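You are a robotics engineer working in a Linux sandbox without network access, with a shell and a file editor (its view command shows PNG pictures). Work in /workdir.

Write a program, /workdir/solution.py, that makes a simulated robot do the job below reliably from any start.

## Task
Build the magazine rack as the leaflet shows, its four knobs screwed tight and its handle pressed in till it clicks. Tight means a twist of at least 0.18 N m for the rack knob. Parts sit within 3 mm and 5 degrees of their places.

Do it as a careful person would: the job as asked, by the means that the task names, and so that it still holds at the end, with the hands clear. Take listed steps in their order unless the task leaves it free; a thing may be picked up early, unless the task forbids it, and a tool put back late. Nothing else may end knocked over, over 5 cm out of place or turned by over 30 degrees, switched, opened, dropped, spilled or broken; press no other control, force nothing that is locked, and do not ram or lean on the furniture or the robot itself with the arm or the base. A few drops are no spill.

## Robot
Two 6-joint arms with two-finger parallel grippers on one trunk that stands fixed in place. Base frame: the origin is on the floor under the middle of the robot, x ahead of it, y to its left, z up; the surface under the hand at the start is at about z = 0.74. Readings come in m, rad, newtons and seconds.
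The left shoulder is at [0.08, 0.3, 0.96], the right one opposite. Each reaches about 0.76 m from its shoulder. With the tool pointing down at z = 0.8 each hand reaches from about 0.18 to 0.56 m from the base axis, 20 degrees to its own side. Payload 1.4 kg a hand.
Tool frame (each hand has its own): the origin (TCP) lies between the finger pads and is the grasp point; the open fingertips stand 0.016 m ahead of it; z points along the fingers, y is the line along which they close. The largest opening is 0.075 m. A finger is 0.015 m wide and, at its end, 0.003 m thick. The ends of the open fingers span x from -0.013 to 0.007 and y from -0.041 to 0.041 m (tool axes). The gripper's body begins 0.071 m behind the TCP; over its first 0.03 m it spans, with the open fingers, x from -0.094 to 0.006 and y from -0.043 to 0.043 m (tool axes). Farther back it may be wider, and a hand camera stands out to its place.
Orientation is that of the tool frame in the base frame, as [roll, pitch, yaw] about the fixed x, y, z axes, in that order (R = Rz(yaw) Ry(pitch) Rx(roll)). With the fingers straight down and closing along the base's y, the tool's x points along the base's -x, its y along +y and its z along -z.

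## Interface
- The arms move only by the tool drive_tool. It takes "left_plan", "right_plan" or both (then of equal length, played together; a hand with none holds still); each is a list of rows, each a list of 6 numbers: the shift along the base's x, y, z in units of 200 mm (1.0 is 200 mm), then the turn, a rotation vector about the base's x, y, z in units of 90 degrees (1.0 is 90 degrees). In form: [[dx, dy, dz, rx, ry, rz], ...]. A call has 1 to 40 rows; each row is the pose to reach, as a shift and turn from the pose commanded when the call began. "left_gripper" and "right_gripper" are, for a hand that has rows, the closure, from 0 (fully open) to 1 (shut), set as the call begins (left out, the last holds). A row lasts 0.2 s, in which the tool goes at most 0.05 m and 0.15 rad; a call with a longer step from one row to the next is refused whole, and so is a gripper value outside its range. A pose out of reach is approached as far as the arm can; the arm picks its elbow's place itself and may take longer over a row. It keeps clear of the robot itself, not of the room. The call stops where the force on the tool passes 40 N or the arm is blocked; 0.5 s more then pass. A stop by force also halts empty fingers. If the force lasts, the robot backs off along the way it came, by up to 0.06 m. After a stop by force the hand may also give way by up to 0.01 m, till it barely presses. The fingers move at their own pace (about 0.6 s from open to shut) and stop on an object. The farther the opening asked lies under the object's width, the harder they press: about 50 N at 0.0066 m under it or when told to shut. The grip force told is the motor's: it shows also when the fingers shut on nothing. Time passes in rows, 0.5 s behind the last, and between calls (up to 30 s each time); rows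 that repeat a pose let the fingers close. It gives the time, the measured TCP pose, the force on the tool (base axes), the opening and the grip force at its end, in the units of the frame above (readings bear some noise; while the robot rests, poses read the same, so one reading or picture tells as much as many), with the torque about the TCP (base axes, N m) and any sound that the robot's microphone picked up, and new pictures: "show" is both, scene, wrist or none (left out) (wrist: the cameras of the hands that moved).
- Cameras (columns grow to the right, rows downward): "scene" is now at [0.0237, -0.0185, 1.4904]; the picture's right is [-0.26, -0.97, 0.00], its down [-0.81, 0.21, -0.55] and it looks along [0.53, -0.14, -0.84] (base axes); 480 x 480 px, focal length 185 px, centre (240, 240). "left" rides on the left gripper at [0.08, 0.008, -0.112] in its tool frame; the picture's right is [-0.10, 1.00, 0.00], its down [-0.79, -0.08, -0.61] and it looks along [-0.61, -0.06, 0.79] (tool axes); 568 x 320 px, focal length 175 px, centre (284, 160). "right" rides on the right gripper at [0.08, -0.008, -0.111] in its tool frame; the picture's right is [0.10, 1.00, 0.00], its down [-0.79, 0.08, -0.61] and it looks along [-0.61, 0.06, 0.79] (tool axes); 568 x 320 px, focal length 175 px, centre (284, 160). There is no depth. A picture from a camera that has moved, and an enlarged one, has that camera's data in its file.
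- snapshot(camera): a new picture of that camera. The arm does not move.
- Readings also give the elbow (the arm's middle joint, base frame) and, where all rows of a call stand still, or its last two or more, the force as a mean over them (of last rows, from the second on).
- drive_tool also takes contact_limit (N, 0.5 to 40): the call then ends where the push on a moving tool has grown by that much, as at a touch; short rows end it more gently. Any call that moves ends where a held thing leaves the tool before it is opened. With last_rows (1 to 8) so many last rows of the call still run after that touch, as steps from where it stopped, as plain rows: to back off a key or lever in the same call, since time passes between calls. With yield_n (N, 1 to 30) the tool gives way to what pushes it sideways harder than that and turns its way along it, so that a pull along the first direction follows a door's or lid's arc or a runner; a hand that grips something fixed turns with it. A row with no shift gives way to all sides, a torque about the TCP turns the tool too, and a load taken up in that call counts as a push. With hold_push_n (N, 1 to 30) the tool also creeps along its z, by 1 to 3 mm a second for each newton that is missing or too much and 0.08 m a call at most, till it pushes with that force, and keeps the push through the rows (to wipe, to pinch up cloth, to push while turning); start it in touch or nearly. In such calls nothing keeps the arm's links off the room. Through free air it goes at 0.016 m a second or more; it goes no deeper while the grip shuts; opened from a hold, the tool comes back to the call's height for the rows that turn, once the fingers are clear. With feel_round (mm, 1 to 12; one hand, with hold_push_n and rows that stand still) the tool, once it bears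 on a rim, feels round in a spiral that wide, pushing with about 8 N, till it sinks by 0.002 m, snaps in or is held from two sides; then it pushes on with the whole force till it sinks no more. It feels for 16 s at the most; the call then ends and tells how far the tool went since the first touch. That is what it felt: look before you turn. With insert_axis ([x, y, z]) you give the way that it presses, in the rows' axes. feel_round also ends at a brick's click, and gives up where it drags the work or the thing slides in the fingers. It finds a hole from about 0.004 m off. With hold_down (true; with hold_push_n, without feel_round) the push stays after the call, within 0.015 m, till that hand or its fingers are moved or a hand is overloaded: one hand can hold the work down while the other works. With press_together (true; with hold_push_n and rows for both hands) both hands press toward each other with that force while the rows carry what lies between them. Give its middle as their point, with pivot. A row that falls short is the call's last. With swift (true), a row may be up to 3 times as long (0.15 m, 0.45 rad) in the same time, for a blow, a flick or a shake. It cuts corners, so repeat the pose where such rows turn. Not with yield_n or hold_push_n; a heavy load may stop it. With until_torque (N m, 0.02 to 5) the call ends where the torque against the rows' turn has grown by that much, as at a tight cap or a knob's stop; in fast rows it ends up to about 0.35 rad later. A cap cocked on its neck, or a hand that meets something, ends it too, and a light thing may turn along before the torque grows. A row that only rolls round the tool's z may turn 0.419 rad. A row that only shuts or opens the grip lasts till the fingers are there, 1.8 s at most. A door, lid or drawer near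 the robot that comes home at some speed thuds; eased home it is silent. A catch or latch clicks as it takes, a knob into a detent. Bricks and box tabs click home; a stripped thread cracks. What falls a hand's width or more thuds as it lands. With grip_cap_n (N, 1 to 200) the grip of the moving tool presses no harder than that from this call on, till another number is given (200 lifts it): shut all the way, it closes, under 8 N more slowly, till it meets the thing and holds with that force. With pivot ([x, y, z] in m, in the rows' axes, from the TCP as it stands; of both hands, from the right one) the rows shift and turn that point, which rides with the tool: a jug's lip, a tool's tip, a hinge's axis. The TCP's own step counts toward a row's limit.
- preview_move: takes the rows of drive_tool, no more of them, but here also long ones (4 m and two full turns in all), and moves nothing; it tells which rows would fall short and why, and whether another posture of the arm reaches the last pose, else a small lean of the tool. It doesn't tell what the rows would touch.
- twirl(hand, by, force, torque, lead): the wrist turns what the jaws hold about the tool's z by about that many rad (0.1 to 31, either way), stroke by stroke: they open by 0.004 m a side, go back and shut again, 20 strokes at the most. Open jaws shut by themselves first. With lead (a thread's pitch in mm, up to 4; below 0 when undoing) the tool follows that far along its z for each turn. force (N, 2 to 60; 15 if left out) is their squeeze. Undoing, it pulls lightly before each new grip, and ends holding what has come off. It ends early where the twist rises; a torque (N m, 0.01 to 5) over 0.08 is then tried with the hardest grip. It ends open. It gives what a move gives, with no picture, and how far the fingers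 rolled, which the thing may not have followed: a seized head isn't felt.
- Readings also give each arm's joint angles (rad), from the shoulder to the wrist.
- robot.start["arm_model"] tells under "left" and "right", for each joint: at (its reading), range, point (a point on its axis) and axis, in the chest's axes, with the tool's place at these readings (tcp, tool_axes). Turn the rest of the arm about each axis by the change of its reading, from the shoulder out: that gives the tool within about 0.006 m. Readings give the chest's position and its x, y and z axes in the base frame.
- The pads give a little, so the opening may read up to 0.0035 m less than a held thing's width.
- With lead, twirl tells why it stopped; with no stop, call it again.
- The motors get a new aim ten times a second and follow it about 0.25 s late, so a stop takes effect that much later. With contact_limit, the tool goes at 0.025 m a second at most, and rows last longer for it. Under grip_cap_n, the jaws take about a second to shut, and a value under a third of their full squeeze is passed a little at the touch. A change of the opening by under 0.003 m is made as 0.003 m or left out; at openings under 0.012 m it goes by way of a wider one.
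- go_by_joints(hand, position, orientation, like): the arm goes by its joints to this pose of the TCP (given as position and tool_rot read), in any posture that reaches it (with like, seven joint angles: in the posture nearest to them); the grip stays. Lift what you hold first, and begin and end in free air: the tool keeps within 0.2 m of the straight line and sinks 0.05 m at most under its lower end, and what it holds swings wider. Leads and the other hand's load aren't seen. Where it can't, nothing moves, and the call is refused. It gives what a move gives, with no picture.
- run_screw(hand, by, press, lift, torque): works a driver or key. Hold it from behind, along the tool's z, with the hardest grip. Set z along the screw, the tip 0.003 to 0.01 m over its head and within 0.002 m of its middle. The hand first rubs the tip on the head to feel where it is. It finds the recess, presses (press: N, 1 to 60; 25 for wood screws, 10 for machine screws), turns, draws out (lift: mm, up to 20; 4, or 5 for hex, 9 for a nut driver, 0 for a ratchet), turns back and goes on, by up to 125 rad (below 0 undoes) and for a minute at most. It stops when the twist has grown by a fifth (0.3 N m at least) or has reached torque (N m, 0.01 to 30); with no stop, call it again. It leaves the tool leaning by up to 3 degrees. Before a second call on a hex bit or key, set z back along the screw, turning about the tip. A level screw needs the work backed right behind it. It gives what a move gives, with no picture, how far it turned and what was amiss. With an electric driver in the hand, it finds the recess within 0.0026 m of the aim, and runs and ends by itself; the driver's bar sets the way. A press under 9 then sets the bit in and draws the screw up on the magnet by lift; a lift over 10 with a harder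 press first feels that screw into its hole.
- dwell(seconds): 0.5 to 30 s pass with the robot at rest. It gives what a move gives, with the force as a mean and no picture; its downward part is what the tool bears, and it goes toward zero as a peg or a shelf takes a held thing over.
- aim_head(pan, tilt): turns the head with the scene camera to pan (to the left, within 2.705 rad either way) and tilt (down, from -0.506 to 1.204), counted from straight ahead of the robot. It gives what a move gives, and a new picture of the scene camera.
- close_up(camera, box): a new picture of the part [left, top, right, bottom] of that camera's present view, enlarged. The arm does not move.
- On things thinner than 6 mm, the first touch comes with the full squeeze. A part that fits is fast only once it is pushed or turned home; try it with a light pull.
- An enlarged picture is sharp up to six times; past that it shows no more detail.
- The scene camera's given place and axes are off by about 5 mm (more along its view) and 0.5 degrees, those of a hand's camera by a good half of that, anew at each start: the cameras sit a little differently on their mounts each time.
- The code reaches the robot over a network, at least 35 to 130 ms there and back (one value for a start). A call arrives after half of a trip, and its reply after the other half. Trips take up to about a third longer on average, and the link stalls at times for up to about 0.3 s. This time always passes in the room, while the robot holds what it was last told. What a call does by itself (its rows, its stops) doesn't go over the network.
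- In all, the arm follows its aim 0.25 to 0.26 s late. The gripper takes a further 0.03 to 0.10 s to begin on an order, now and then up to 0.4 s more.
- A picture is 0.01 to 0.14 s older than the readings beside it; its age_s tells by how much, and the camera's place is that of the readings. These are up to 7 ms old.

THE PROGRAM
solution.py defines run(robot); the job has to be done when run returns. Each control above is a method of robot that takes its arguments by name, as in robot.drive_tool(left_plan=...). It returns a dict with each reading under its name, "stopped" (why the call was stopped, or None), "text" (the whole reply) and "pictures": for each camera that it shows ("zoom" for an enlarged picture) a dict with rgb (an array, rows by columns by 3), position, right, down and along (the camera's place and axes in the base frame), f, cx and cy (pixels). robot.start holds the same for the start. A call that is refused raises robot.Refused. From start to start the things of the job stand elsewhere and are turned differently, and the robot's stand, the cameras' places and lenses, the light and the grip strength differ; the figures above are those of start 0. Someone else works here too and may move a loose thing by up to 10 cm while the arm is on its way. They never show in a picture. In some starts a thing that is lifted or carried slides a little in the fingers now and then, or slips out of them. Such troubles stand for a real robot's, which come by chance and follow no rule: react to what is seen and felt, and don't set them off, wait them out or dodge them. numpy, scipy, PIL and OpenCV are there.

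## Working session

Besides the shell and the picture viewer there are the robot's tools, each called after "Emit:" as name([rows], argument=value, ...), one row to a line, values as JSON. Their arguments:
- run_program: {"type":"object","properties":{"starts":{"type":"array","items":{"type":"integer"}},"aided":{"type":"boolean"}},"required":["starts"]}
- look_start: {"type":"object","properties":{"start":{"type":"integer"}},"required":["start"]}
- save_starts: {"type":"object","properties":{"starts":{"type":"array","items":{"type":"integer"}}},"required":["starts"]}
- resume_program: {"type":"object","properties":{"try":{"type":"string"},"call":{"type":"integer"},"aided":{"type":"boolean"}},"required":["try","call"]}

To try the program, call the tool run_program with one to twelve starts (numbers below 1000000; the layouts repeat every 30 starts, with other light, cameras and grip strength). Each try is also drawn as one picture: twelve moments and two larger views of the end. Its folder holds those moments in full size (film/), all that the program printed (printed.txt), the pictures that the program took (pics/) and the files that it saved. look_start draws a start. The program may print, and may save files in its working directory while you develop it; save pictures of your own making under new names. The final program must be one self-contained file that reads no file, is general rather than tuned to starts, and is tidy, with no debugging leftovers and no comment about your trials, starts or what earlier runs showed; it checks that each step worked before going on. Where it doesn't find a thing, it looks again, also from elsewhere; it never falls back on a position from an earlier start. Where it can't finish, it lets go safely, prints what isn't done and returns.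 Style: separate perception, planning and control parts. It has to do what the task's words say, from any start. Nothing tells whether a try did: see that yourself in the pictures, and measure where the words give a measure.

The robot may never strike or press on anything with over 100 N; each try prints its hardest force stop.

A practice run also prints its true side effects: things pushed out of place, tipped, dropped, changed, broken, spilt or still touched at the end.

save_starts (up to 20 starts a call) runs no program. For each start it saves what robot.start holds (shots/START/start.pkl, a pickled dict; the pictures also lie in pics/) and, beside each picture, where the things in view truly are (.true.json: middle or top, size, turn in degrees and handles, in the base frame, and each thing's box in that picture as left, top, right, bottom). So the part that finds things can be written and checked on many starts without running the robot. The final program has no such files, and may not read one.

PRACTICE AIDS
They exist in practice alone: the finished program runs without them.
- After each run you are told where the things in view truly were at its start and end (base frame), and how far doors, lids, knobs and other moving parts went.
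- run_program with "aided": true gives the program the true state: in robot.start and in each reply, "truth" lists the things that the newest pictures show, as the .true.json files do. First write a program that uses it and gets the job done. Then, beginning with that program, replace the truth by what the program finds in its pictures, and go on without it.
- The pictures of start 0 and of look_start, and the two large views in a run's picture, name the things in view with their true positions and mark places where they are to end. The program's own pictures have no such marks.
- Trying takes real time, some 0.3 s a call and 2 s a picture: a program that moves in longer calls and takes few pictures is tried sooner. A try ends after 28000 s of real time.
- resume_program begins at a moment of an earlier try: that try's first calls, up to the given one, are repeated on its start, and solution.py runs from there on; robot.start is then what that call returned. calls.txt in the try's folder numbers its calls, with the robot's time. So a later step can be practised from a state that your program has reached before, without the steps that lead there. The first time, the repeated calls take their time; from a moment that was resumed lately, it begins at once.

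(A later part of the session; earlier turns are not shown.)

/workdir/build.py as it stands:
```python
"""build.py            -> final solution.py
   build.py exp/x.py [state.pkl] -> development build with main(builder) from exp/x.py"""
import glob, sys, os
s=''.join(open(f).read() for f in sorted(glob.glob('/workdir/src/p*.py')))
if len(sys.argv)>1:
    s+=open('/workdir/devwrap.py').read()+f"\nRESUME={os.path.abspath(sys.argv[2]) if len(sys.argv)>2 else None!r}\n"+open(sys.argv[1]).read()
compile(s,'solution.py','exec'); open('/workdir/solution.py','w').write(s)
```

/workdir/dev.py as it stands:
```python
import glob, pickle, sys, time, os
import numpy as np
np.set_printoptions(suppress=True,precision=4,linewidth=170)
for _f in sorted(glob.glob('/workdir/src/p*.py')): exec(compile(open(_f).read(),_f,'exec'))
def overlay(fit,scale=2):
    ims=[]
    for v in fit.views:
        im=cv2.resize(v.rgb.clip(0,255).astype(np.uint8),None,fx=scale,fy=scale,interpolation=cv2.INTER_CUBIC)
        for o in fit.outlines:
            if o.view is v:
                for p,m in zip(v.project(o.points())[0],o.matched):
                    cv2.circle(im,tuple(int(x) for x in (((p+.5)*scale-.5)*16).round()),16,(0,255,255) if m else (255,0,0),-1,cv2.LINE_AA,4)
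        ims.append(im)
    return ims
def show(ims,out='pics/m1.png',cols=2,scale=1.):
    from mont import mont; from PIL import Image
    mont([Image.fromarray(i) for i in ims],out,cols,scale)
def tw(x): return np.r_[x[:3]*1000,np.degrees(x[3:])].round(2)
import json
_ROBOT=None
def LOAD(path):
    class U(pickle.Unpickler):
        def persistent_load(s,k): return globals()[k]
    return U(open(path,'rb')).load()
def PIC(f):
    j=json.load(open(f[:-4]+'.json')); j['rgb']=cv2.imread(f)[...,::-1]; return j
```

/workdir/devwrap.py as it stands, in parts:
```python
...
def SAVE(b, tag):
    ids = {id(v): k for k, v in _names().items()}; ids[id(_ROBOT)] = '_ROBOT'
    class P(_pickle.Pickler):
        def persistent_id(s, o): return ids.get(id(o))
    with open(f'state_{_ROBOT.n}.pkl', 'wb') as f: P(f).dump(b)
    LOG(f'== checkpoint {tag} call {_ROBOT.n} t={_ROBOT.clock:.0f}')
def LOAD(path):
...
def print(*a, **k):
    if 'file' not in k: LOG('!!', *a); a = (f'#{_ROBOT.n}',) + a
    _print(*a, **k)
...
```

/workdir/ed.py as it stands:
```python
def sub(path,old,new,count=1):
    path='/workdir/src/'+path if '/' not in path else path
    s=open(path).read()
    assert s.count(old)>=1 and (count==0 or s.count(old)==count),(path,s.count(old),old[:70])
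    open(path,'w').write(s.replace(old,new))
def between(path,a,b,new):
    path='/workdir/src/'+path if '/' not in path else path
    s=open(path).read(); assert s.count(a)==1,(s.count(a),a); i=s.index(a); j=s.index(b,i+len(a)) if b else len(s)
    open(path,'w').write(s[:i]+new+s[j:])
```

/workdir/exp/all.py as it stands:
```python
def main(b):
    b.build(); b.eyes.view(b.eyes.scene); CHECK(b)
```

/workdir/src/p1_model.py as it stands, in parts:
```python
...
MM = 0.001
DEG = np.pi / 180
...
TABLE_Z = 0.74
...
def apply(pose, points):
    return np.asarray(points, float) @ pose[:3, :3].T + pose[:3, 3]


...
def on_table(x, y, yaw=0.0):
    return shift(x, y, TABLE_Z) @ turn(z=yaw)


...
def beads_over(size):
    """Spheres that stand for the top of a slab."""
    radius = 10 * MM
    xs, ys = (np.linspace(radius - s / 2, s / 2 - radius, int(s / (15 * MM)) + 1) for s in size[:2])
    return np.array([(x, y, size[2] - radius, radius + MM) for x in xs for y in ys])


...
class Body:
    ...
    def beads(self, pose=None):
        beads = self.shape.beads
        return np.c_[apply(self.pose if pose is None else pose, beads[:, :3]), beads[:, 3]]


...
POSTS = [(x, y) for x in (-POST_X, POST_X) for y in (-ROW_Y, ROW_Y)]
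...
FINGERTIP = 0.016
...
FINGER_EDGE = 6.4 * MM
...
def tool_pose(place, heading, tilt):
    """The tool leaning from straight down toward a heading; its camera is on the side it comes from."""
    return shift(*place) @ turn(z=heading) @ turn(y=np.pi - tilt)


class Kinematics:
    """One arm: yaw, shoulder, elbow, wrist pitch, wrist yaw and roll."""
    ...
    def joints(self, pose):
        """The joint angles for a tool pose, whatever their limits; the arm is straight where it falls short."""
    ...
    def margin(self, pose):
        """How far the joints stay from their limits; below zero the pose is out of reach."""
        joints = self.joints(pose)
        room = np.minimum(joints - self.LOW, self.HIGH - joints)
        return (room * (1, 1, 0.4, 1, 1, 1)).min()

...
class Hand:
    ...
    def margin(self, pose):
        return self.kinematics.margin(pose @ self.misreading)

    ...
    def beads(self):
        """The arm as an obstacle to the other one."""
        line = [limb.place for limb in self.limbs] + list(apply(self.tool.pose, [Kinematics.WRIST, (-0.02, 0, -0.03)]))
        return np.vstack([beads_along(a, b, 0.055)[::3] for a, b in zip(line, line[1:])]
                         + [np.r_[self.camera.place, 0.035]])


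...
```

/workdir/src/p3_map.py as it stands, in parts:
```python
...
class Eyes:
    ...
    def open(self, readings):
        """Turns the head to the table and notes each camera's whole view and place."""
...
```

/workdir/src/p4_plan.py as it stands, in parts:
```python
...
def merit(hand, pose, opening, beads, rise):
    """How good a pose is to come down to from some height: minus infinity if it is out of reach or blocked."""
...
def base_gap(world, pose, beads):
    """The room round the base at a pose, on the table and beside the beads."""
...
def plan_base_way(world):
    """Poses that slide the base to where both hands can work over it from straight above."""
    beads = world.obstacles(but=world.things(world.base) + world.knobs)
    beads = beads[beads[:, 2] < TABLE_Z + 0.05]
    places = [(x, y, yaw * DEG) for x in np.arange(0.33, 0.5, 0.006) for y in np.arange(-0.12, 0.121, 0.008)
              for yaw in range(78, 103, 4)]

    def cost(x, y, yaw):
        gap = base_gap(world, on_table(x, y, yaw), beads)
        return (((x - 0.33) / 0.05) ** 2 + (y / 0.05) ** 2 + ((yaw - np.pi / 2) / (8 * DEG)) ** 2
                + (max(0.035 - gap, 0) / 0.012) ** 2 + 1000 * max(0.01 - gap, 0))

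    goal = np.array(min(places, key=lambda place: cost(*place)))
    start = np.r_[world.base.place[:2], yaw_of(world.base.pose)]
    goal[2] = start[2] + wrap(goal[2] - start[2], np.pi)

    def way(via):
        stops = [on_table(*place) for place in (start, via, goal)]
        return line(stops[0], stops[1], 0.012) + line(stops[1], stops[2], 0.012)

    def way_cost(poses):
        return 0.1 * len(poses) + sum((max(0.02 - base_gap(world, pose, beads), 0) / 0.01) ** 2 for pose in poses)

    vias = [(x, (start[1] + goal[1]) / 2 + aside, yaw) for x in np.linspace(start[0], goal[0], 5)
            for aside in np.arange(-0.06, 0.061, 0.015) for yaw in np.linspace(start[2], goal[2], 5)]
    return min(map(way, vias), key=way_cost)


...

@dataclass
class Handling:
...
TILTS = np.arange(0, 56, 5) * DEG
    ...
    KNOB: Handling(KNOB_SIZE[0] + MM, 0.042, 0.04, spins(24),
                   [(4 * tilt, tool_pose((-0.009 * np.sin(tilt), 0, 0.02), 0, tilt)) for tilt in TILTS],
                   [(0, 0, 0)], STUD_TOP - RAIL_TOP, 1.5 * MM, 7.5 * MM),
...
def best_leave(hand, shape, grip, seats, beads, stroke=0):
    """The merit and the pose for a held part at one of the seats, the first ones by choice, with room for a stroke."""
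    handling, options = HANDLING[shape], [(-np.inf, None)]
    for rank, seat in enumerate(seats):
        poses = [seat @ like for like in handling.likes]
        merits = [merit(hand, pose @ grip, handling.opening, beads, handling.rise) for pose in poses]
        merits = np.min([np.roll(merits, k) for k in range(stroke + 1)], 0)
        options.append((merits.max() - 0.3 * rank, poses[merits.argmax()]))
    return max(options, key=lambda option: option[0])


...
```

```bash
cd /workdir && cat > /tmp/t.py <<'EOF'
from dev import *
K=Kinematics((0,0,.96))
for d in (.405,.45,.48):
  for z in (.92,.94):
    print('d',d,'z',z,' headings 0,15,...135')
    for t in (0,10,20,30,40):
        print('  ',t,' '.join(f'{K.margin(tool_pose((d,0,z),a*DEG,t*DEG)):5.2f}' for a in range(0,136,15)))
print(K.joints(tool_pose((.45,0,.92),60*DEG,20*DEG)))
st=pickle.load(open('shots/4/start.pkl','rb')); print([j['range'] for j in st['arm_model']['right']['joints']] if 'joints' in st['arm_model']['right'] else st['arm_model']['right'])
EOF
./py /tmp/t.py
```

```text
d 0.405 z 0.92  headings 0,15,...135
   0  0.19  0.20  0.21  0.23  0.25  0.28  0.31  0.33  0.06 -0.22
   10  0.41  0.41  0.41  0.41  0.39  0.34  0.30  0.25 -0.01 -0.28
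   20  0.51  0.51  0.50  0.48  0.46  0.40  0.28  0.16 -0.10 -0.36
   30  0.48  0.48  0.50  0.53  0.51  0.43  0.23  0.04 -0.20 -0.44
   40  0.39  0.40  0.43  0.47  0.53  0.45  0.16 -0.11 -0.36 -0.62
d 0.405 z 0.94  headings 0,15,...135
   0  0.11  0.12  0.13  0.15  0.18  0.20  0.23  0.25  0.06 -0.22
   10  0.38  0.38  0.37  0.35  0.31  0.27  0.22  0.18 -0.01 -0.28
   20  0.49  0.48  0.47  0.45  0.43  0.32  0.20  0.08 -0.10 -0.36
   30  0.50  0.51  0.53  0.52  0.48  0.36  0.16 -0.04 -0.22 -0.44
   40  0.41  0.42  0.45  0.49  0.52  0.38  0.09 -0.19 -0.45 -0.76
d 0.45 z 0.92  headings 0,15,...135
   0 -0.08 -0.06 -0.02  0.03  0.08  0.13  0.18  0.21  0.05 -0.23
   10  0.28  0.27  0.27  0.27  0.26  0.21  0.17  0.12 -0.02 -0.28
   20  0.41  0.40  0.39  0.37  0.34  0.28  0.15  0.01 -0.13 -0.36
   30  0.52  0.51  0.49  0.45  0.40  0.33  0.10 -0.15 -0.50 -0.58
   40  0.47  0.48  0.51  0.52  0.45  0.36  0.03 -0.38 -0.61 -0.70
d 0.45 z 0.94  headings 0,15,...135
   0 -0.23 -0.23 -0.24 -0.09 -0.02  0.04  0.09  0.13  0.05 -0.23
   10  0.24  0.24  0.24  0.21  0.17  0.13  0.08  0.04 -0.02 -0.28
   20  0.38  0.38  0.36  0.34  0.31  0.20  0.06 -0.09 -0.23 -0.38
   30  0.49  0.49  0.46  0.43  0.37  0.26  0.01 -0.26 -0.54 -0.61
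   40  0.49  0.50  0.53  0.50  0.43  0.29 -0.06 -0.53 -0.65 -0.73
d 0.48 z 0.92  headings 0,15,...135
   0 -0.18 -0.18 -0.18 -0.18 -0.19 -0.09  0.02  0.09  0.04 -0.23
   10  0.14  0.14  0.14  0.14  0.11  0.06  0.02 -0.03 -0.07 -0.29
   20  0.32  0.32  0.30  0.28  0.24  0.16 -0.01 -0.24 -0.38 -0.44
   30  0.45  0.44  0.42  0.38  0.32  0.23 -0.06 -0.38 -0.48 -0.56
   40  0.53  0.54  0.51  0.46  0.38  0.26 -0.16 -0.46 -0.59 -0.68
d 0.48 z 0.94  headings 0,15,...135
   0 -0.21 -0.21 -0.21 -0.22 -0.22 -0.23 -0.11 -0.01  0.04 -0.23
   10  0.06  0.06  0.04  0.01 -0.03 -0.07 -0.12 -0.17 -0.21 -0.29
   20  0.29  0.28  0.27  0.24  0.20  0.06 -0.15 -0.34 -0.42 -0.48
   30  0.42  0.42  0.39  0.35  0.28  0.14 -0.24 -0.41 -0.51 -0.59
   40  0.53  0.52  0.49  0.44  0.35  0.20 -0.34 -0.50 -0.62 -0.71
[-0.0345  0.6366  1.2069  1.1287  0.3067  1.0555]
{'at': [-0.00052, 0.4852, 0.0, 1.64148, 1.00985, 1.56626, -0.00524], 'range': [[-2.58309, 3.01942], [-1.53589, 2.05949], [0.0, 0.0], [0.03491, 3.05433], [-1.53589, 1.53589], [0.03491, 3.10669], [-2.05949, 2.05949]], 'point': [[0.06, -0.3, -0.0409], [0.08, -0.3, 0.0], [0.08, -0.3, 0.0], [0.2031, -0.3001, 0.2335], [0.4429, -0.3002, 0.1552], [0.4828, -0.3002, 0.0814], [0.4434, -0.3, 0.0459]], 'axis': [[0.0, 0.0, 1.0], [0.0005, 1.0, 0.0], [0.0, 0.0, 0.0], [0.0005, 1.0, 0.0], [0.0005, 1.0, 0.0], [-1.0, 0.0005, -0.0049], [0.0049, 0.0046, -1.0]], 'slides': [False, False, False, False, False, False, False], 'tcp': [0.4001, -0.2997, -0.0853], 'tool_axes': [[-1.0, -0.0047, -0.0049], [-0.0047, 1.0, 0.0046], [0.0049, 0.0046, -1.0]]}
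```

```bash
cd /workdir && cat > /tmp/e.py <<'EOF'
from ed import *
sub('p1_model.py','(x, y, size[2] - radius, radius + MM)','(x, y, size[2] - radius - MM, radius + MM)')
sub('p4_plan.py','[(4 * tilt, tool_pose((-0.009 * np.sin(tilt), 0, 0.02), 0, tilt)) for tilt in TILTS],','[(4 * tilt, knob_hold(tilt)) for tilt in TILTS],')
sub('p4_plan.py','''@dataclass''','''def knob_hold(tilt):
    """The fingers' lowest corner stays just over the knob's foot, and close to its axis."""
    return tool_pose((-0.009 * np.sin(tilt), 0, 4 * MM + FINGERTIP * np.cos(tilt) + FINGER_EDGE * np.sin(tilt)), 0, tilt)


@dataclass''')
EOF
./py /tmp/e.py; (./py exp/a8.py 0 1 3 4 7 8 9 > /tmp/a.txt 2>&1 & ./py exp/a8.py  11 12 15 16 17 18 19 > /tmp/b.txt 2>&1; wait; cat /tmp/a.txt /tmp/b.txt)
```

```text
0 goal [ 0.33  -0.048] -90 l0 r0 |drag12 r30 |sp 30 20 10 15 15 10 10 15 |rail 5 0 |kn r0/r0x11 r0/r0x11 l5/l0x11 l0/l0x11 |h r30 26s
1 goal [0.384 0.   ] -90 l0 l5 r0 |drag11 r45 |sp 25 20 10 15 15 10 10 15 |rail 25 5 |kn r5/r0x11 r0/r0x11 l5/l0x11 l0/l0x11 |h r30 26s
3 goal [0.372 0.   ] 90 l0 r0 r0 |drag12 |sp 25 15 10 15 15 15 20 20 |rail 20 5 |kn r5/r0x11 r0/r0x11 l5/l0x11 l0/l0x11 |h r30 25s
4 goal [0.42  0.064] 90 r0 r0 |drag26 l30 |sp 25 15 10 15 10 10 10 15 |rail 40 20 |kn relay r10 !!no knob can be brought to its place 30s
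7 goal [ 0.33  -0.008] -90 l0 r0 r0 |drag17 l0 |sp 20 10 10 15 15 10 10 15 |rail 10 15@-30 |kn r0/r0x11 r0/r0x11 l0/l0x11 l0/l0x11 |h r35 25s
8 goal [ 0.414 -0.04 ] -90 r0 l0 r0 |drag16 |sp 40 30 25 15 25 15 20 25 |rail 25 15 |kn relay r0 !!no knob can be brought to its place 24s
9 goal [0.366 0.032] -90 l0 r15 r0 |drag16 |sp 20 10 10 15 20 20 20 25 |rail 25 10@30 |kn r5/r0x11 r0/r0x11 l5/l0x11 l0/l0x11 |h r30 26s
11 goal [ 0.366 -0.008] -90 r0 r35 l0 r0 |drag19 |sp 25 15 10 15 15 10 10 15 |rail 15 5 |kn r5/r0x11 r0/r0x11 l5/l0x11 l0/l0x11 |h r30 27s
12 goal [ 0.366 -0.032] -90 l0 l0 r0 r0 |drag18 |sp 30 20 10 15 15 10 10 15 |rail 15 5 |kn r5/r0x11 r0/r0x11 l5/l0x11 l0/l0x11 |h r45 30s
15 goal [0.372 0.   ] 90 r0 r25 |drag24 |sp 25 15 10 15 15 10 10 15 |rail 20 5 |kn r5/r0x11 r0/r0x11 l5/l0x11 l0/l0x11 |h r30 23s
16 goal [ 0.372 -0.032] 90 r0 |drag26 r35 |sp 30 20 15 15 15 10 10 15 |rail 15 15 |kn r5/r0x11 r0/r0x11 l5/l5x11 l0/l0x11 |h r25 26s
17 goal [0.372 0.   ] -90 r0 r0 |drag14 |sp 25 15 10 15 15 10 10 20 |rail 20 5 |kn r5/r0x11 r0/r0x11 l5/l0x11 l0/l0x11 |h r30 24s
18 goal [ 0.33  -0.008] -90 l0 l0 r0 r0 |drag14 |sp 20 10 10 15 15 10 10 15 |rail 10 0 |kn r0/r0x11 r0/r0x11 l0/l0x11 l0/l0x11 |h r25 26s
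19 goal [0.372 0.   ] -90 l0 r0 r0 |drag10 |sp 25 15 10 15 15 10 10 15 |rail 20 10 |kn r5/r0x11 r0/r0x11 l5/l0x11 l0/l0x11 |h r30 25s
```

```bash
cd /workdir && cat > /tmp/e.py <<'EOF'
from ed import *
sub('p4_plan.py','''        merits = [merit(hand, pose @ grip, handling.opening, beads, handling.rise) for pose in poses]
''','''        merits = [merit(hand, pose @ grip, handling.opening, beads, 0.024 if stroke else handling.rise) for pose in poses]
''')
sub('p4_plan.py','''        gap = base_gap(world, on_table(x, y, yaw), beads)
        return (((x - 0.33) / 0.05) ** 2 + (y / 0.05) ** 2 + ((yaw - np.pi / 2) / (8 * DEG)) ** 2
                + (max(0.035 - gap, 0) / 0.012) ** 2 + 1000 * max(0.01 - gap, 0))
''','''        pose = on_table(x, y, yaw)
        gap = base_gap(world, pose, beads)
        stretch = cdist(apply(pose, [(*post, 0) for post in POSTS])[:, :2], feet).min(1).max()
        flaws = ((x - 0.33) / 0.05, y / 0.05, (yaw - np.pi / 2) / (8 * DEG),
                 max(stretch - 0.43, 0) / 0.02, max(0.035 - gap, 0) / 0.012)
        return np.square(flaws).sum() + 1000 * max(0.01 - gap, 0)
''')
sub('p4_plan.py','''    beads = beads[beads[:, 2] < TABLE_Z + 0.05]
''','''    beads = beads[beads[:, 2] < TABLE_Z + 0.05]
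    feet = [hand.kinematics.foot[:2] for hand in world.hands.values()]
''')
EOF
./py /tmp/e.py; (./py exp/a8.py 4 > /tmp/a.txt 2>&1 & ./py exp/a8.py  8 > /tmp/b.txt 2>&1; wait; cat /tmp/a.txt /tmp/b.txt); ./py build.py exp/all.py
```

```text
4 goal [0.426 0.056] 86 r0 r0 |drag22 l20 |sp 25 20 15 15 10 10 10 15 |rail 35 20 |kn relay r10 !!no knob can be brought to its place 28s
8 goal [ 0.414 -0.04 ] -90 r0 l0 r0 |drag16 |sp 40 30 25 15 25 15 20 25 |rail 25 15 |kn r5/r5x11 r0/r0x11 relay l5 !!no knob can be brought to its place 26s
```

Emit:
run_program(starts=[0,4], aided=true)

```text
start 0: the program ran to its end; ended at 1088 s after 859 calls; force stops 0; side effects: none; picture: runs/016_start0/film.png
truly, at the start (base frame, m): magazine rack base middle [0.455, -0.1, 0.823], turned -90.0 degrees; spindle middle [0.506, 0.286, 0.817], turned -128.0 degrees; spindle middle [0.476, 0.248, 0.817], turned -128.0 degrees; spindle middle [0.447, 0.211, 0.817], turned -128.0 degrees; spindle middle [0.417, 0.173, 0.817], turned -128.0 degrees; spindle middle [0.553, 0.249, 0.817], turned -128.0 degrees; spindle middle [0.523, 0.211, 0.817], turned -128.0 degrees; spindle middle [0.494, 0.173, 0.817], turned -128.0 degrees; spindle middle [0.464, 0.136, 0.817], turned -128.0 degrees; rack rail middle [0.422, -0.305, 0.75], turned 1.0 degrees; rack rail middle [0.471, -0.379, 0.75], turned 0.0 degrees; rack knob middle [0.304, 0.178, 0.751], turned 12.0 degrees; rack knob middle [0.298, 0.074, 0.751], turned 49.0 degrees; rack knob middle [0.309, -0.1, 0.751], turned 73.0 degrees; rack knob middle [0.619, -0.15, 0.751], turned -166.0 degrees; rack handle middle [0.509, -0.458, 0.861], turned -8.0 degrees
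truly, at the end (base frame, m): magazine rack base middle [0.325, -0.051, 0.823], turned -93.0 degrees; spindle middle [0.263, -0.128, 0.818], turned 132.0 degrees; spindle middle [0.266, -0.074, 0.818], turned -169.0 degrees; spindle middle [0.387, 0.027, 0.818], turned -124.0 degrees; spindle middle [0.381, -0.081, 0.818], turned -108.0 degrees; spindle middle [0.271, 0.033, 0.818], turned 144.0 degrees; spindle middle [0.268, -0.02, 0.818], turned -63.0 degrees; spindle middle [0.384, -0.026, 0.818], turned -34.0 degrees; spindle middle [0.378, -0.135, 0.818], turned 132.0 degrees; rack rail middle [0.382, -0.053, 0.887], turned 87.0 degrees; rack rail middle [0.268, -0.047, 0.887], turned 87.0 degrees; rack knob middle [0.39, 0.081, 0.908], turned 38.0 degrees; rack knob middle [0.274, 0.087, 0.908], turned -180.0 degrees; rack knob middle [0.26, -0.182, 0.908], turned 112.0 degrees; rack knob middle [0.376, -0.188, 0.908], turned -64.0 degrees; rack handle middle [0.325, -0.051, 0.864], turned 87.0 degrees

start 4: the program ran to its end; ended at 476 s after 403 calls; force stops 0; side effects: rack rail is still touched; picture: runs/016_start4/film.png
truly, at the start (base frame, m): magazine rack base middle [0.564, 0.092, 0.823], turned 17.0 degrees; spindle middle [0.431, 0.412, 0.817], turned -67.0 degrees; spindle middle [0.45, 0.368, 0.817], turned -67.0 degrees; spindle middle [0.469, 0.324, 0.817], turned -67.0 degrees; spindle middle [0.488, 0.28, 0.817], turned -67.0 degrees; spindle middle [0.486, 0.436, 0.817], turned -67.0 degrees; spindle middle [0.505, 0.392, 0.817], turned -67.0 degrees; spindle middle [0.524, 0.348, 0.817], turned -67.0 degrees; spindle middle [0.543, 0.304, 0.817], turned -67.0 degrees; rack rail middle [0.561,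 -0.159, 0.75], turned -10.0 degrees; rack rail middle [0.565, -0.242, 0.75], turned -2.0 degrees; rack knob middle [0.61, 0.289, 0.751], turned -93.0 degrees; rack knob middle [0.359, 0.356, 0.751], turned 88.0 degrees; rack knob middle [0.542, -0.088, 0.751], turned -89.0 degrees; rack knob middle [0.4, -0.086, 0.751], turned -68.0 degrees; rack handle middle [0.492, -0.347, 0.862], turned 16.0 degrees
truly, at the end (base frame, m): magazine rack base middle [0.435, 0.056, 0.823], turned 86.0 degrees; spindle middle [0.376, 0.034, 0.818], turned -110.0 degrees; spindle middle [0.371, -0.02, 0.818], turned 11.0 degrees; spindle middle [0.495, 0.079, 0.818], turned -49.0 degrees; spindle middle [0.487, -0.029, 0.818], turned -34.0 degrees; spindle middle [0.384, 0.141, 0.818], turned 176.0 degrees; spindle middle [0.38, 0.087, 0.818], turned -49.0 degrees; spindle middle [0.499, 0.132, 0.818], turned -124.0 degrees; spindle middle [0.491, 0.025, 0.818], turned -49.0 degrees; rack rail middle [0.497, -0.16, 0.75], turned -11.0 degrees; rack rail middle [0.561, -0.243, 1.031], turned -2.0 degrees; rack knob middle [0.4, 0.285, 0.751], turned -152.0 degrees; rack knob middle [0.359, 0.356, 0.751], turned 88.0 degrees; rack knob middle [0.401, -0.463, 0.751], turned -22.0 degrees; rack knob middle [0.386, -0.286, 0.751], turned 17.0 degrees; rack handle middle [0.492, -0.347, 0.862], turned 16.0 degrees
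#367 set a rail: the rail is no longer where it was
#384 set a rail: the rail cannot be brought to its place
#389 set a rail: the rail cannot be brought to its place
#393 set a rail: the rail cannot be brought to its place
#398 set a rail: the rail cannot be brought to its place
#402 set a rail: the rail cannot be brought to its place
```

```bash
cd /workdir; cat > lg.sh <<'EOF'
#!/bin/bash
# lg.sh RUN from to [width]
awk -v a="#$2 " -v b="$3" 'BEGIN{a=substr(a,2)+0} /^#[0-9]+ /{n=substr($1,2)+0} /^ *fits\//{split($1,x,"/");n=x[2]+0} n>=a&&n<=b' /workdir/runs/$1/log.txt | sed 's/  */ /g; s/\[ /[/g; s/ \]/]/g; s/\.\([] ]\)/\1/g; s/-0\([] ]\)/0\1/g'"; s/'//g" | cut -c1-${4:-200}
EOF
chmod +x lg.sh; grep -E "checkpoint|real time|heard|!!" runs/016_start0/log.txt | cut -c1-220 | sed 's/== checkpoint //' | tr '\n' ';'; echo; grep -E "height" runs/016_start0/log.txt | awk '{printf "%s ",$2}'; echo;  grep -E "offsets|touch|checkpoint" runs/016_start0/log.txt | sed 's/  */ /g; s/offsets//; s/== checkpoint.*/@/' | tr -d '\n' | tr '@' '\n'
```

```text
clear the view call 4 t=8;find the parts call 29 t=40;place the base call 114 t=170;set a spindle call 142 t=203;set a spindle call 177 t=231;set a spindle call 203 t=257;set a spindle call 228 t=282;set a spindle call 258 t=312;set a spindle call 284 t=340;set a spindle call 312 t=370;set a spindle call 342 t=398;set a rail call 378 t=431;set a rail call 437 t=472;screw on a knob call 520 t=612;screw on a knob call 603 t=750;screw on a knob call 724 t=912;screw on a knob call 817 t=1045;#852 1078s  {'contact_limit': 30} R 3r [-0.  -0.6 -8.3 -0.3  0.  -0. ] p[326.3 -50.  961.3] F[-2.3 -6.3 22. ] T[0.07, 0.02, 0.09] w21.3 g50  heard: snap;press in the handle call 857 t=1082;check the rack call 858 t=1088;real time {'aim_head': (1, 2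), 'drive_tool': (430, 1524), 'close_upscene': (149, 158), 'close_upleft': (49, 36), 'snapshotleft': (115, 94), 'close_upright': (17, 13), 'snapshotright': (97, 81), 'snapshotscene': (1, 1)} c;
5.1 4.8 4.4 4.0 3.5 3.2 2.8 2.4 2.0 1.7 1.1 0.7 0.2 5.5 5.2 5.0 4.6 4.2 3.7 3.3 3.0 2.5 2.0 1.6 1.4 1.1 0.8 5.5 5.1 4.8 4.5 4.2 3.5 3.0 2.3 2.0 1.6 1.0 0.6 0.1 5.8 5.7 5.5 5.2 4.7 4.3 4.0 3.5 3.1 2.5 2.1 1.6 1.1 0.6 


 touch [ 2.1 1.8 -0.6 -0.5 -0.2 -0.4] touch [ 2.7 3. 1.1 0.5 -0.5 -0.1] touch [ 0.7 -0.7 -1. 0. 0.3 -0.2]
  [ 0.6 0.9 19.8] 0.1  [-0.2 -0.3 -0.6] 0.3
  [-1.1 3.1 16.7] 0.6  [-0.4 2.4 16.9] 0.1  [ 2.4 -1. 20.7] 0.5  [-0.2 -0.1 0. ] 0.2
  [ 0. 0.3 20.5] 0.3  [-0.4 0.3 -0.6] 0.2
  [ 0.3 0.7 20.3] 0.2  [ 0.5 0.2 -0.5] 0.2
  [ 0.2 3.7 18.8] 0.3  [ 1.4 1.3 18.1] 0.4  [ 0.3 -0.3 -0.7] 0.1
  [ 0.4 0.3 20.5] 0.6  [-1.3 0.7 0.1] 0.6
  [ 0.3 0.5 19.3] 0.1  [-0.6 0.2 -0.3] 0.3
  [ 2.2 1.7 20.3] 0.5  [-0. 0.6 20. ] 0.1  [ 0.5 0.1 -1.9] 0.3
  [ 1.8 -1.2 33.3 0.3 -1.1 33.2] 0.3  [ 2.6 -0.2 33. 0.9 -0.2 32.6] 0.1  [ 1.4 0. 30.9 0.4 0. 31.3] 0.2  [ 2.4 0.5 -3. 0.2 0.5 0.4] 0.7
  [-0.7 -1.3 33.1 -0.9 -1.3 31.7] 0.4  [-0.7 -1.4 32.6 -0.9 -1.4 31.4] 0.3  [ 0.6 -0.1 33.1 1.5 -0.1 33.1] 0.1  [ 0.2 0.9 5.6 1.9 -0. 28. ] 4.8  [-0.1 2.1 22.7 1.7 1.6 38. ] 3.5  [ 9.1 -4.3 34.9 2.3 -4.1 35. ] 1.2  [ 4.5 -1.9 35.3 0.9 -1.7 33.4] 0.5  [ 3.5 -2.2 28.2 -0.3 -2.1 30. ] 0.6  [-0.6 -0.5 32.2 0.5 -0.6 31.5] 0.2  [-0.5 0.7 -0.2 -0.4 0.7 -1.1] 0.2
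 touch [-0.8 -0.5 0.2 -0.3 0.1 -0. ]  [-1.8 -0.9 13.2] 0.4  [-1.3 -0.7 13.3] 0.3  [ 0.5 -1.2 6. ] 0.5
 touch [ 1.8 -2.7 -0.1 -0.4 -0.7 0.2]  [-0.2 1. 13.1] 0.5  [0.6 0.3 5.4] 0.1
 touch [-0.1 1.2 0.2 -0.1 -0.1 -0.2]  [-1.2 0.4 11.5] 0.7  [-1.7 0.6 9.3] 0.2  [ 2.2 -0.5 12.1] 0.1  [ 2.3 -0.4 12.2] 0.1  [ 2.6 -0. 12.2] 0.1  [0.6 1.2 9.2] 0.3  [0.3 0.4 9.3] 0.2  [0.5 1.9 9.3] 0.1  [ 2.5 0.4 11.2] 0.1  [ 2.5 0.2 12.1] 0.1  [ 2. -0.4 11.9] 0.0  [ 0.2 -0.3 6.2] 0.2
 touch [-2.4 1.7 1.5 0. 0.1 -0.1]  [ 0.1 -0.8 13.3] 0.3  [ 1.1 -1.3 8.2] 0.9  [ 2.4 2.2 12.2] 0.3  [ 2.2 2.2 12.1] 0.4  [ 0.8 1. 11.9] 0.4  [-0.4 -0.1 5.2] 0.1
  [-0.6 -4.2 18.7 -1.1 -4.2 15.9] 0.7  [ 0.6 -3.2 19.6 0. -3.2 17.2] 0.6  [ 1.5 -1. 20.1 0.4 -0.9 19.3] 0.3  [0.1 0.1 1.5 0.3 0.1 0.6] 0.2
```

View /workdir/runs/016_start0/film.png

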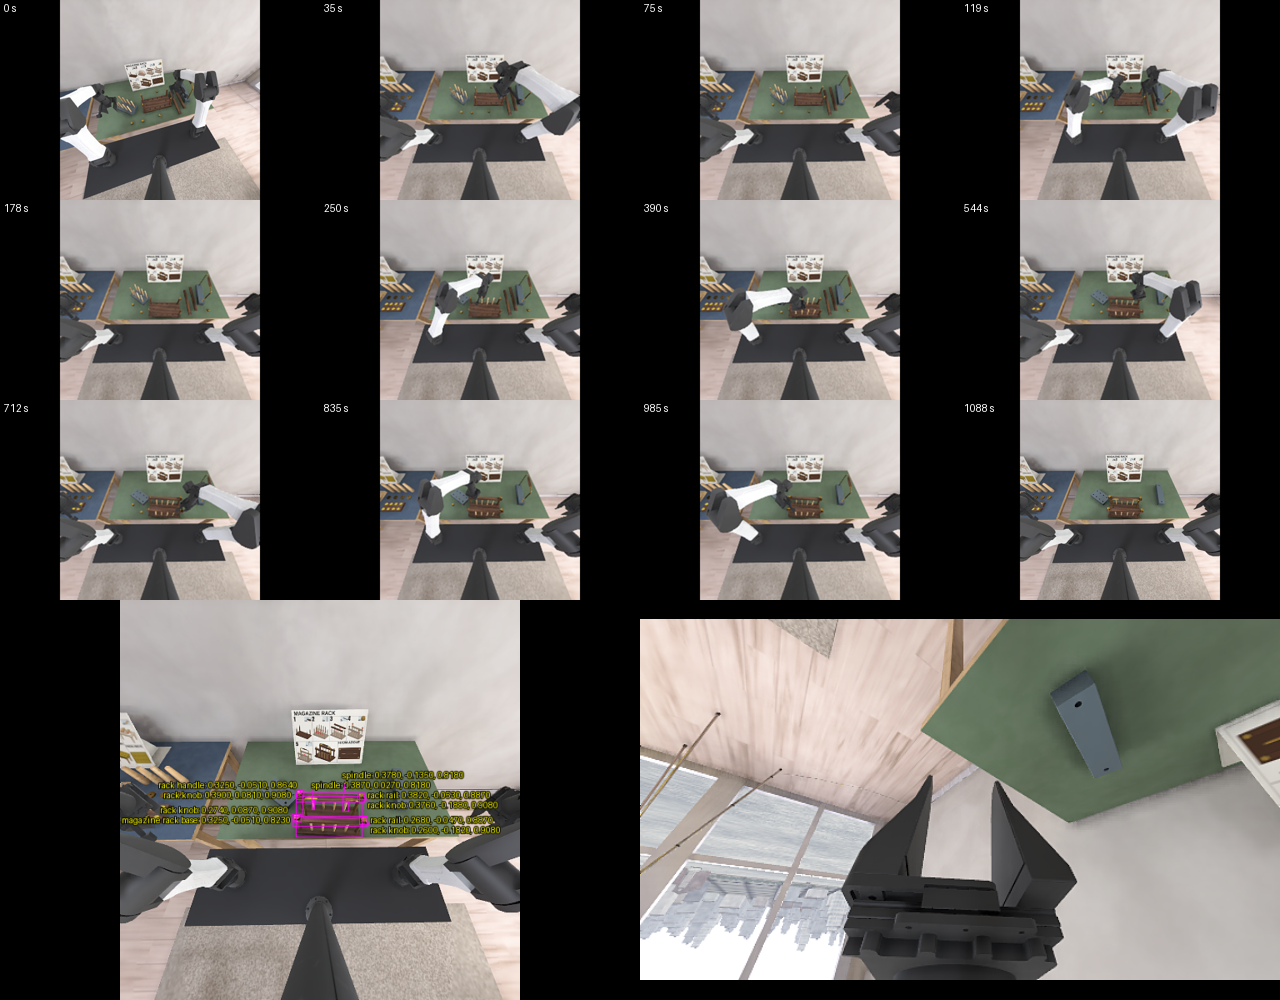

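```bash
cd /workdir && ./lg.sh 016_start0 503 520 150 | grep -v -E "truth|fits"; echo; ./lg.sh 016_start0 590 603 150 | grep -v -E "truth|fits"; echo; ./lg.sh 016_start0 619 676 130 | grep -v "truth base"
```

```text
#503 577s {swift: True, right_gripper: 0.49} R 12r [0.4 -1.2 1.7 2.7 5.1 175.8] p[376.4 -192.4 921] F[4.4 1.3 0.2] T[-0.06, -0.02, -0.05] w37.8 g0 
 height 0.7 centre [-1.1 -1.6 1.5 -0.4 0.1 -0.5]
#505 579s {right_gripper: 1.0} R 3r [0 0 0 0 0 0] p[377.5 -191.8 920.6] F[4.3 2.4 1.2] T[0.03, 0.06, 0.0] w25.7 g50 
#506 585s {until_torque: 0.15} R 24r [-0.3 1.2 -1 -1 -2.4 -87.2] p[375.7 -191.3 920.4] F[-4.5 -1.8 0.4] T[-0.01, -0.13, 0.07] w25.7 g50 
#507 591s {until_torque: 0.15} R 24r [0.1 0.4 -1.5 -1.4 -2.2 -87.5] p[377.4 -189.7 917.7] F[2.7 1.4 0] T[0.01, -0.41, 0.05] w25.7 g50 
#508 592s {until_torque: 0.15} R 3r [0 0 0 0 0 0] p[377.3 -189.7 917.7] F[1.1 1.6 0] T[-0.02, -0.35, 0.07] w25.7 g50 
#509 593s {right_gripper: 0.44} R 1r [0 0 0 0 0 0] p[377.3 -189.6 917.3] F[2.9 1.7 -0.1] T[-0.02, 0.04, 0.05] w41.6 g0 
#510 596s {swift: True, right_gripper: 0.49} R 12r [0.7 -1.7 2.1 2.9 5 174.3] p[377.3 -192.3 920.2] F[3.1 0.3 -0.9] T[-0.01, 0.01, -0.04] w37.5 g0 
 height 0.2 centre [-0.2 -1 1.1 -0.4 0.4 -1.1]
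#512 597s {right_gripper: 1.0} R 3r [0 0 0 0 0 0] p[377.5 -191.6 920.4] F[0.8 0 -0.4] T[0.04, 0.01, 0.03] w25.9 g50 
#513 603s {until_torque: 0.15} R 24r [-0.5 1.1 -0.8 -1.2 -2.5 -86.6] p[376.8 -192.1 920.4] F[0.8 1.7 0.5] T[-0.1, 0.09, -0.03] w25.9 g49 STOP row 12 (
#514 604s R 4r [0.6 0.9 -0.7 0.2 -0.2 -1.4] p[377.1 -192.4 920.1] F[-3.2 0.2 0.4] T[-0.09, -0.25, 0.1] w25.9 g50 
#515 606s R 4r [0.1 0.4 -0.1 0 -0.2 -2.8] p[377 -192.3 919.9] F[-0.5 -1.1 3] T[0.03, 0.31, 0.17] w25.9 g51 
#516 607s R 4r [0.1 0.4 -0.1 0 -0.1 -3] p[377.1 -192.2 920] F[-4.9 -1.3 -0.6] T[-0.01, -0.05, 0.19] w25.9 g50 
#517 608s R 4r [0.1 0.3 -0.1 0 -0.1 -2.9] p[376.9 -191.8 920.1] F[-3.5 -2.6 -0.2] T[0.16, 0.21, 0.29] w25.9 g50 
#518 610s R 4r [0.1 0.2 -0.1 0 -0.1 -2.9] p[376.9 -192.1 920] F[-3.4 -1.5 0.4] T[-0.04, 0.13, 0.32] w25.9 g50 
#519 611s {right_gripper: 0.44} R 1r [0 0 0 0 0 0] p[377.7 -190.9 919.2] F[-4.2 -1.3 -1.2] T[0.01, 0.02, 0.07] w42.1 g0 
#520 612s R 4r [0.4 0.4 39.6 0 -0.2 -0.8] p[378.9 -189.2 959.4] F[-4 -2.5 -2.3] T[0.0, -0.05, 0.0] w42.1 g0 
== checkpoint screw on a knob call 520 t=612

#590 734s {swift: True, right_gripper: 0.49} R 12r [2 -0.6 1.5 1.2 4.6 175.7] p[263.2 -187.5 920.7] F[0 -0.6 -0.3] T[0.01, -0.05, -0.08] w37.5 g0 
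 height 0.8 centre [1.6 -1.3 1.3 0.2 -0.5 -0.6]
#592 736s {right_gripper: 1.0} R 3r [0 0 0 0 0 0] p[262.4 -187.6 920.6] F[1.9 -1.4 0.1] T[-0.09, 0.32, -0.01] w26.2 g50 
#593 737s {until_torque: 0.15} R 24r [-1 0.1 -0.9 -0.5 -2 -86.9] p[262.6 -188 920.7] F[3 2.6 1.6] T[-0.18, 0.08, -0.15] w26.2 g50 STOP row 3 (right ha
#594 738s R 4r [-0.5 1.1 -1.1 0 0.3 -2.8] p[262.7 -188 920.4] F[-2.8 -2.8 2.4] T[0.15, -0.24, 0.22] w26.2 g50 
#595 740s R 4r [-0.2 0.3 -0.2 0.1 -0.1 -3] p[262.4 -187.8 920.4] F[-1 -2.1 1.5] T[0.0, 0.12, 0.21] w26.2 g50 
#596 741s R 4r [-0.3 0.9 -0.8 0.4 -0.1 -4.3] p[262.3 -188.1 920.3] F[-1.9 -2.2 4.2] T[-0.09, 0.26, 0.31] w25.9 g50 
#597 743s R 4r [-0.1 0.4 -0.2 0.1 -0.1 -2.7] p[262.1 -187.8 920.2] F[-2.7 -0.2 4.1] T[-0.15, 0.2, 0.29] w25.9 g50 
#598 744s R 4r [0 0.3 -0.1 0.1 0 -2.6] p[262 -187.2 920] F[-2.7 0.3 3.8] T[-0.17, 0.14, 0.25] w25.9 g50 
#599 745s R 4r [0 0.1 -0.1 0 0 -2.5] p[262 -187.2 919.9] F[-0.4 -0.4 5.1] T[-0.01, 0.07, 0.14] w25.7 g50 
#600 747s R 4r [0 0.1 0 0 -0.1 -2.3] p[261.9 -187.2 919.7] F[-3.5 0.2 4.6] T[-0.12, 0.13, 0.21] w25.7 g50 
#601 748s R 4r [0 0.1 0 -0.1 -0.1 -2.5] p[261.9 -187 919.8] F[-3 -0.7 5] T[-0.01, 0.11, 0.36] w25.7 g50 
#602 749s {right_gripper: 0.44} R 1r [0 0 0 0 0 0] p[261.7 -185.5 919] F[-1.8 -1.6 -0.1] T[-0.08, 0.03, 0.06] w41.6 g0 
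#603 750s R 4r [-0.2 1 39.5 0.4 0 -0.9] p[262.8 -183.1 956.5] F[0.6 -0.3 -2.6] T[0.0, -0.06, 0.05] w41.6 g0 
== checkpoint screw on a knob call 603 t=750

#619 775s {contact_limit: 15} L 7r [-0.5 -0.9 -26.2 0 -0.2 0] p[389.5 51.7 917.1] F[4.6 -2.6 12.5] T[0.1, 0.18, -0.05] w25.7 g50 
 fits/620 0.1s [(269, 276)] left hand[-0.8 0.2 -1.2 0.1 -0.1 -0.1](20, 22)
 touch [-0.1 1.2 0.2 -0.1 -0.1 -0.2]
#621 777s L 4r [1.5 24.9 27.2 0.1 0.2 0] p[391 73.8 936.8] F[1.4 -1.1 -1.8] T[-0.05, 0.03, 0.06] w25.7 g50 
 fits/624 0.4s [(160, 180), (195, 210), (240, 248)] left hand[1.2 -1.3 0.6 -0.1 0.2 0.1](31, 42) base[0.4 0.6 0 0 0 -0.1](375, 397
#625 778s L 2r [1.6 3 -7.7 0 -0.2 0.1] p[391.8 78.4 929.8] F[4.5 -2.8 1.3] T[0.0, 0.05, 0.01] w25.7 g50 
 fits/628 0.3s [(154, 178), (176, 185), (240, 247)] left hand[0.6 -0.5 -0.5 0 0.1 0.1](39, 44) base[0 0.1 0 0 0 0](378, 403) knob[
 offsets [-1.2 0.4 11.5] 0.7
 truth knob at [390 80 920] err [0.7 8.7 -0.5] yaw -47.8/56.0 tilt 0.7/0
#629 781s {contact_limit: 15} L 3r [0.6 0.2 -11.9 -0.2 -0.2 0.1] p[390.6 77.9 926.4] F[-2.4 1.8 0.3] T[0.01, 0.01, -0.01] w25.7 g5
 fits/632 0.3s [(152, 175), (174, 182), (245, 250)] left hand[-0.4 0.5 -0.9 0 0 -0.1](42, 45) base[0 0 0 0 0 -0.1](378, 401) knob[
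 offsets [-1.7 0.6 9.3] 0.2
 truth knob at [390 80 917] err [0.3 9 0.3] yaw -47.7/56.0 tilt 0.2/0
#633 782s L 2r [2.4 -0.2 3.8 0 -0.2 -0.1] p[395 77.7 929.7] F[-3.4 3.1 -1.3] T[-0.02, 0.0, 0.08] w25.7 g50 
 fits/636 0.3s [(155, 180), (203, 212), (244, 251)] left hand[0.7 -0.9 -0.1 0 0 0.1](34, 42) base[0 0 0 0 0 0](381, 402) knob[0.1 
 offsets [2.2 -0.5 12.1] 0.1
 truth knob at [393 79 920] err [1.1 8.9 0.1] yaw -47.7/56.0 tilt 0.1/0
#637 784s L 2r [-0.3 1 0.4 0 0 0.1] p[395 77.7 929.7] F[-4.4 1.8 -2.9] T[-0.04, -0.03, 0.06] w25.7 g50 
 fits/640 0.3s [(160, 182), (204, 215), (241, 253)] left hand[0.2 -0.2 -0.3 0 0 0](35, 43) base[0 0 0 0 0 0](385, 407) knob[-0.1 0
 offsets [2.3 -0.4 12.2] 0.1
 truth knob at [393 79 920] err [1.1 9 0.2] yaw -47.7/56.0 tilt 0.1/0
#641 785s L 2r [-0.6 0.2 0.1 0 0.1 -0.1] p[395.1 77.9 929.9] F[1.4 -1.5 0.4] T[-0.07, -0.02, 0.01] w25.7 g50 
 fits/644 0.4s [(160, 182), (198, 211), (249, 252)] left hand[-0.1 0 -0.1 0 0 -0.1](37, 43) base[0 0 0 0 0 0](383, 406) knob[0.1 0
 offsets [2.6 0 12.2] 0.1
 truth knob at [394 80 920] err [0.5 8.3 0.2] yaw -47.6/56.0 tilt 0.1/0
#645 787s {contact_limit: 15} L 3r [-0.9 0 -11.7 0 0 -0.1] p[393 78.9 926.6] F[-5.6 3.3 -0.7] T[-0.05, 0.0, 0.04] w25.7 g50 STOP r
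 fits/648 0.5s [(152, 177), (175, 186), (240, 246)] left hand[-0.1 0.1 -0.6 0 0 0](36, 42) base[0.1 0.1 0 0 0 0](385, 405) knob[-0
 offsets [0.6 1.2 9.2] 0.3
 truth knob at [392 81 917] err [0.6 8.7 0.2] yaw -47.5/56.0 tilt 0.3/0
#649 789s L 2r [-0.1 0.6 3.5 0.2 -0.1 -0.3] p[392.5 78.9 927.2] F[4.7 -2 0.8] T[-0.05, 0.01, 0.07] w25.7 g50 
 fits/652 0.3s [(152, 177), (177, 188), (241, 245)] left hand[-0.3 0.2 0.6 0 0.1 -0.1](40, 44) base[-0.1 0 0 0 0 0](381, 404) knob
 offsets [0.3 0.4 9.3] 0.2
 truth knob at [392 82 917] err [0.2 8.3 0.3] yaw -47.6/56.0 tilt 0.2/0
#653 791s {contact_limit: 15} L 3r [-0.2 -0.4 -10.3 0 0 -0.1] p[392.2 78.9 926.5] F[-2.8 1.9 -0.4] T[-0.02, 0.01, 0.01] w25.7 g50 
 fits/656 0.4s [(153, 176), (178, 184), (241, 247)] left hand[-0.5 0.3 -0.9 0.1 0 0](39, 44) base[0.1 0 0 0 0 0](384, 404) knob[0.
 offsets [0.5 1.9 9.3] 0.1
 truth knob at [392 82 917] err [0.4 8.4 0.3] yaw -47.7/56.0 tilt 0.1/0
#657 792s L 2r [-0.2 -3.3 3.6 0.1 0.1 -0.2] p[394.4 75.4 928.8] F[-4.3 3.2 -1.6] T[-0.07, -0.03, 0.02] w25.7 g50 
 fits/660 0.3s [(155, 181), (199, 212), (249, 254)] left hand[-0.1 0.2 -0.1 0 0 -0.1](36, 44) base[0 0 0 0 0 0](382, 404) knob[-0.
 offsets [2.5 0.4 11.2] 0.1
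 truth knob at [394 79 919] err [0.4 8.2 0.2] yaw -48.1/56.0 tilt 0.1/0
#661 794s L 2r [-0.4 -0.2 0.7 0 0 0] p[394.2 75 929.7] F[-3.9 3.6 -2.2] T[-0.04, 0.02, 0.01] w25.7 g51 
 fits/664 0.3s [(158, 182), (194, 211), (243, 251)] left hand[-0.2 -0.1 -0.3 0 0 -0.1](33, 42) base[-0.1 0 0 0 0 0.1](378, 403) kn
 offsets [2.5 0.2 12.1] 0.1
 truth knob at [394 78 920] err [0.3 9.1 0.1] yaw -48.0/56.0 tilt 0.1/0
#665 795s L 2r [-0.8 0.2 0.1 0 0.1 0.1] p[393.8 74.8 929.8] F[1.4 -1.2 0.2] T[-0.09, 0.0, -0.02] w25.7 g50 
 fits/668 0.3s [(158, 181), (198, 211), (247, 255)] left hand[-0.1 0.1 -0.2 0 0 0](37, 44) base[0 0 0 0 0 0](376, 401) knob[0.1 0 
 offsets [2 -0.4 11.9] 0.0
 truth knob at [393 78 920] err [0.8 8.5 -0.1] yaw -48.1/56.0 tilt 0.0/0
#669 797s {contact_limit: 15} L 3r [-0.5 0.2 -11.8 0 0 0.1] p[391.8 76.1 922.7] F[4.1 -0.9 13.3] T[0.12, 0.24, -0.01] w25.7 g50 
 fits/672 0.3s [(161, 176), (180, 188), (246, 248)] left hand[-0.5 0.1 -1.3 0.1 -0.1 0](39, 44) base[0.2 -0.1 0 0 0 -0.1](390, 406
 offsets [0.2 -0.3 6.2] 0.2
 truth knob at [392 79 914] err [0.4 9.1 0.2] yaw -48.2/56.0 tilt 0.2/0
#673 801s L 17r [-1.4 2 0.3 3.6 2.8 -119.9] p[392.4 78.2 923.9] F[3.5 -2.5 13.9] T[0.17, 0.54, 0.07] w25.7 g50 
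#674 803s {left_gripper: 0.44} L 1r [0 0 0 0 0 0] p[392.9 78.3 925.4] F[-0.5 1.1 -0.3] T[0.02, -0.02, 0.01] w41.6 g0 
#675 804s L 1r [-0.8 0.7 2.5 0.4 0.5 4.7] p[390.7 79.5 921.8] F[1.5 0 0.7] T[-0.02, -0.01, -0.05] w41.6 g0 
#676 807s {swift: True, left_gripper: 0.49} L 11r [1.2 -2 -0.9 -4.7 -3.8 158.5] p[391.5 77.2 919.1] F[3.1 -1.4 0.9] T[-0.08, 0.0, 
```

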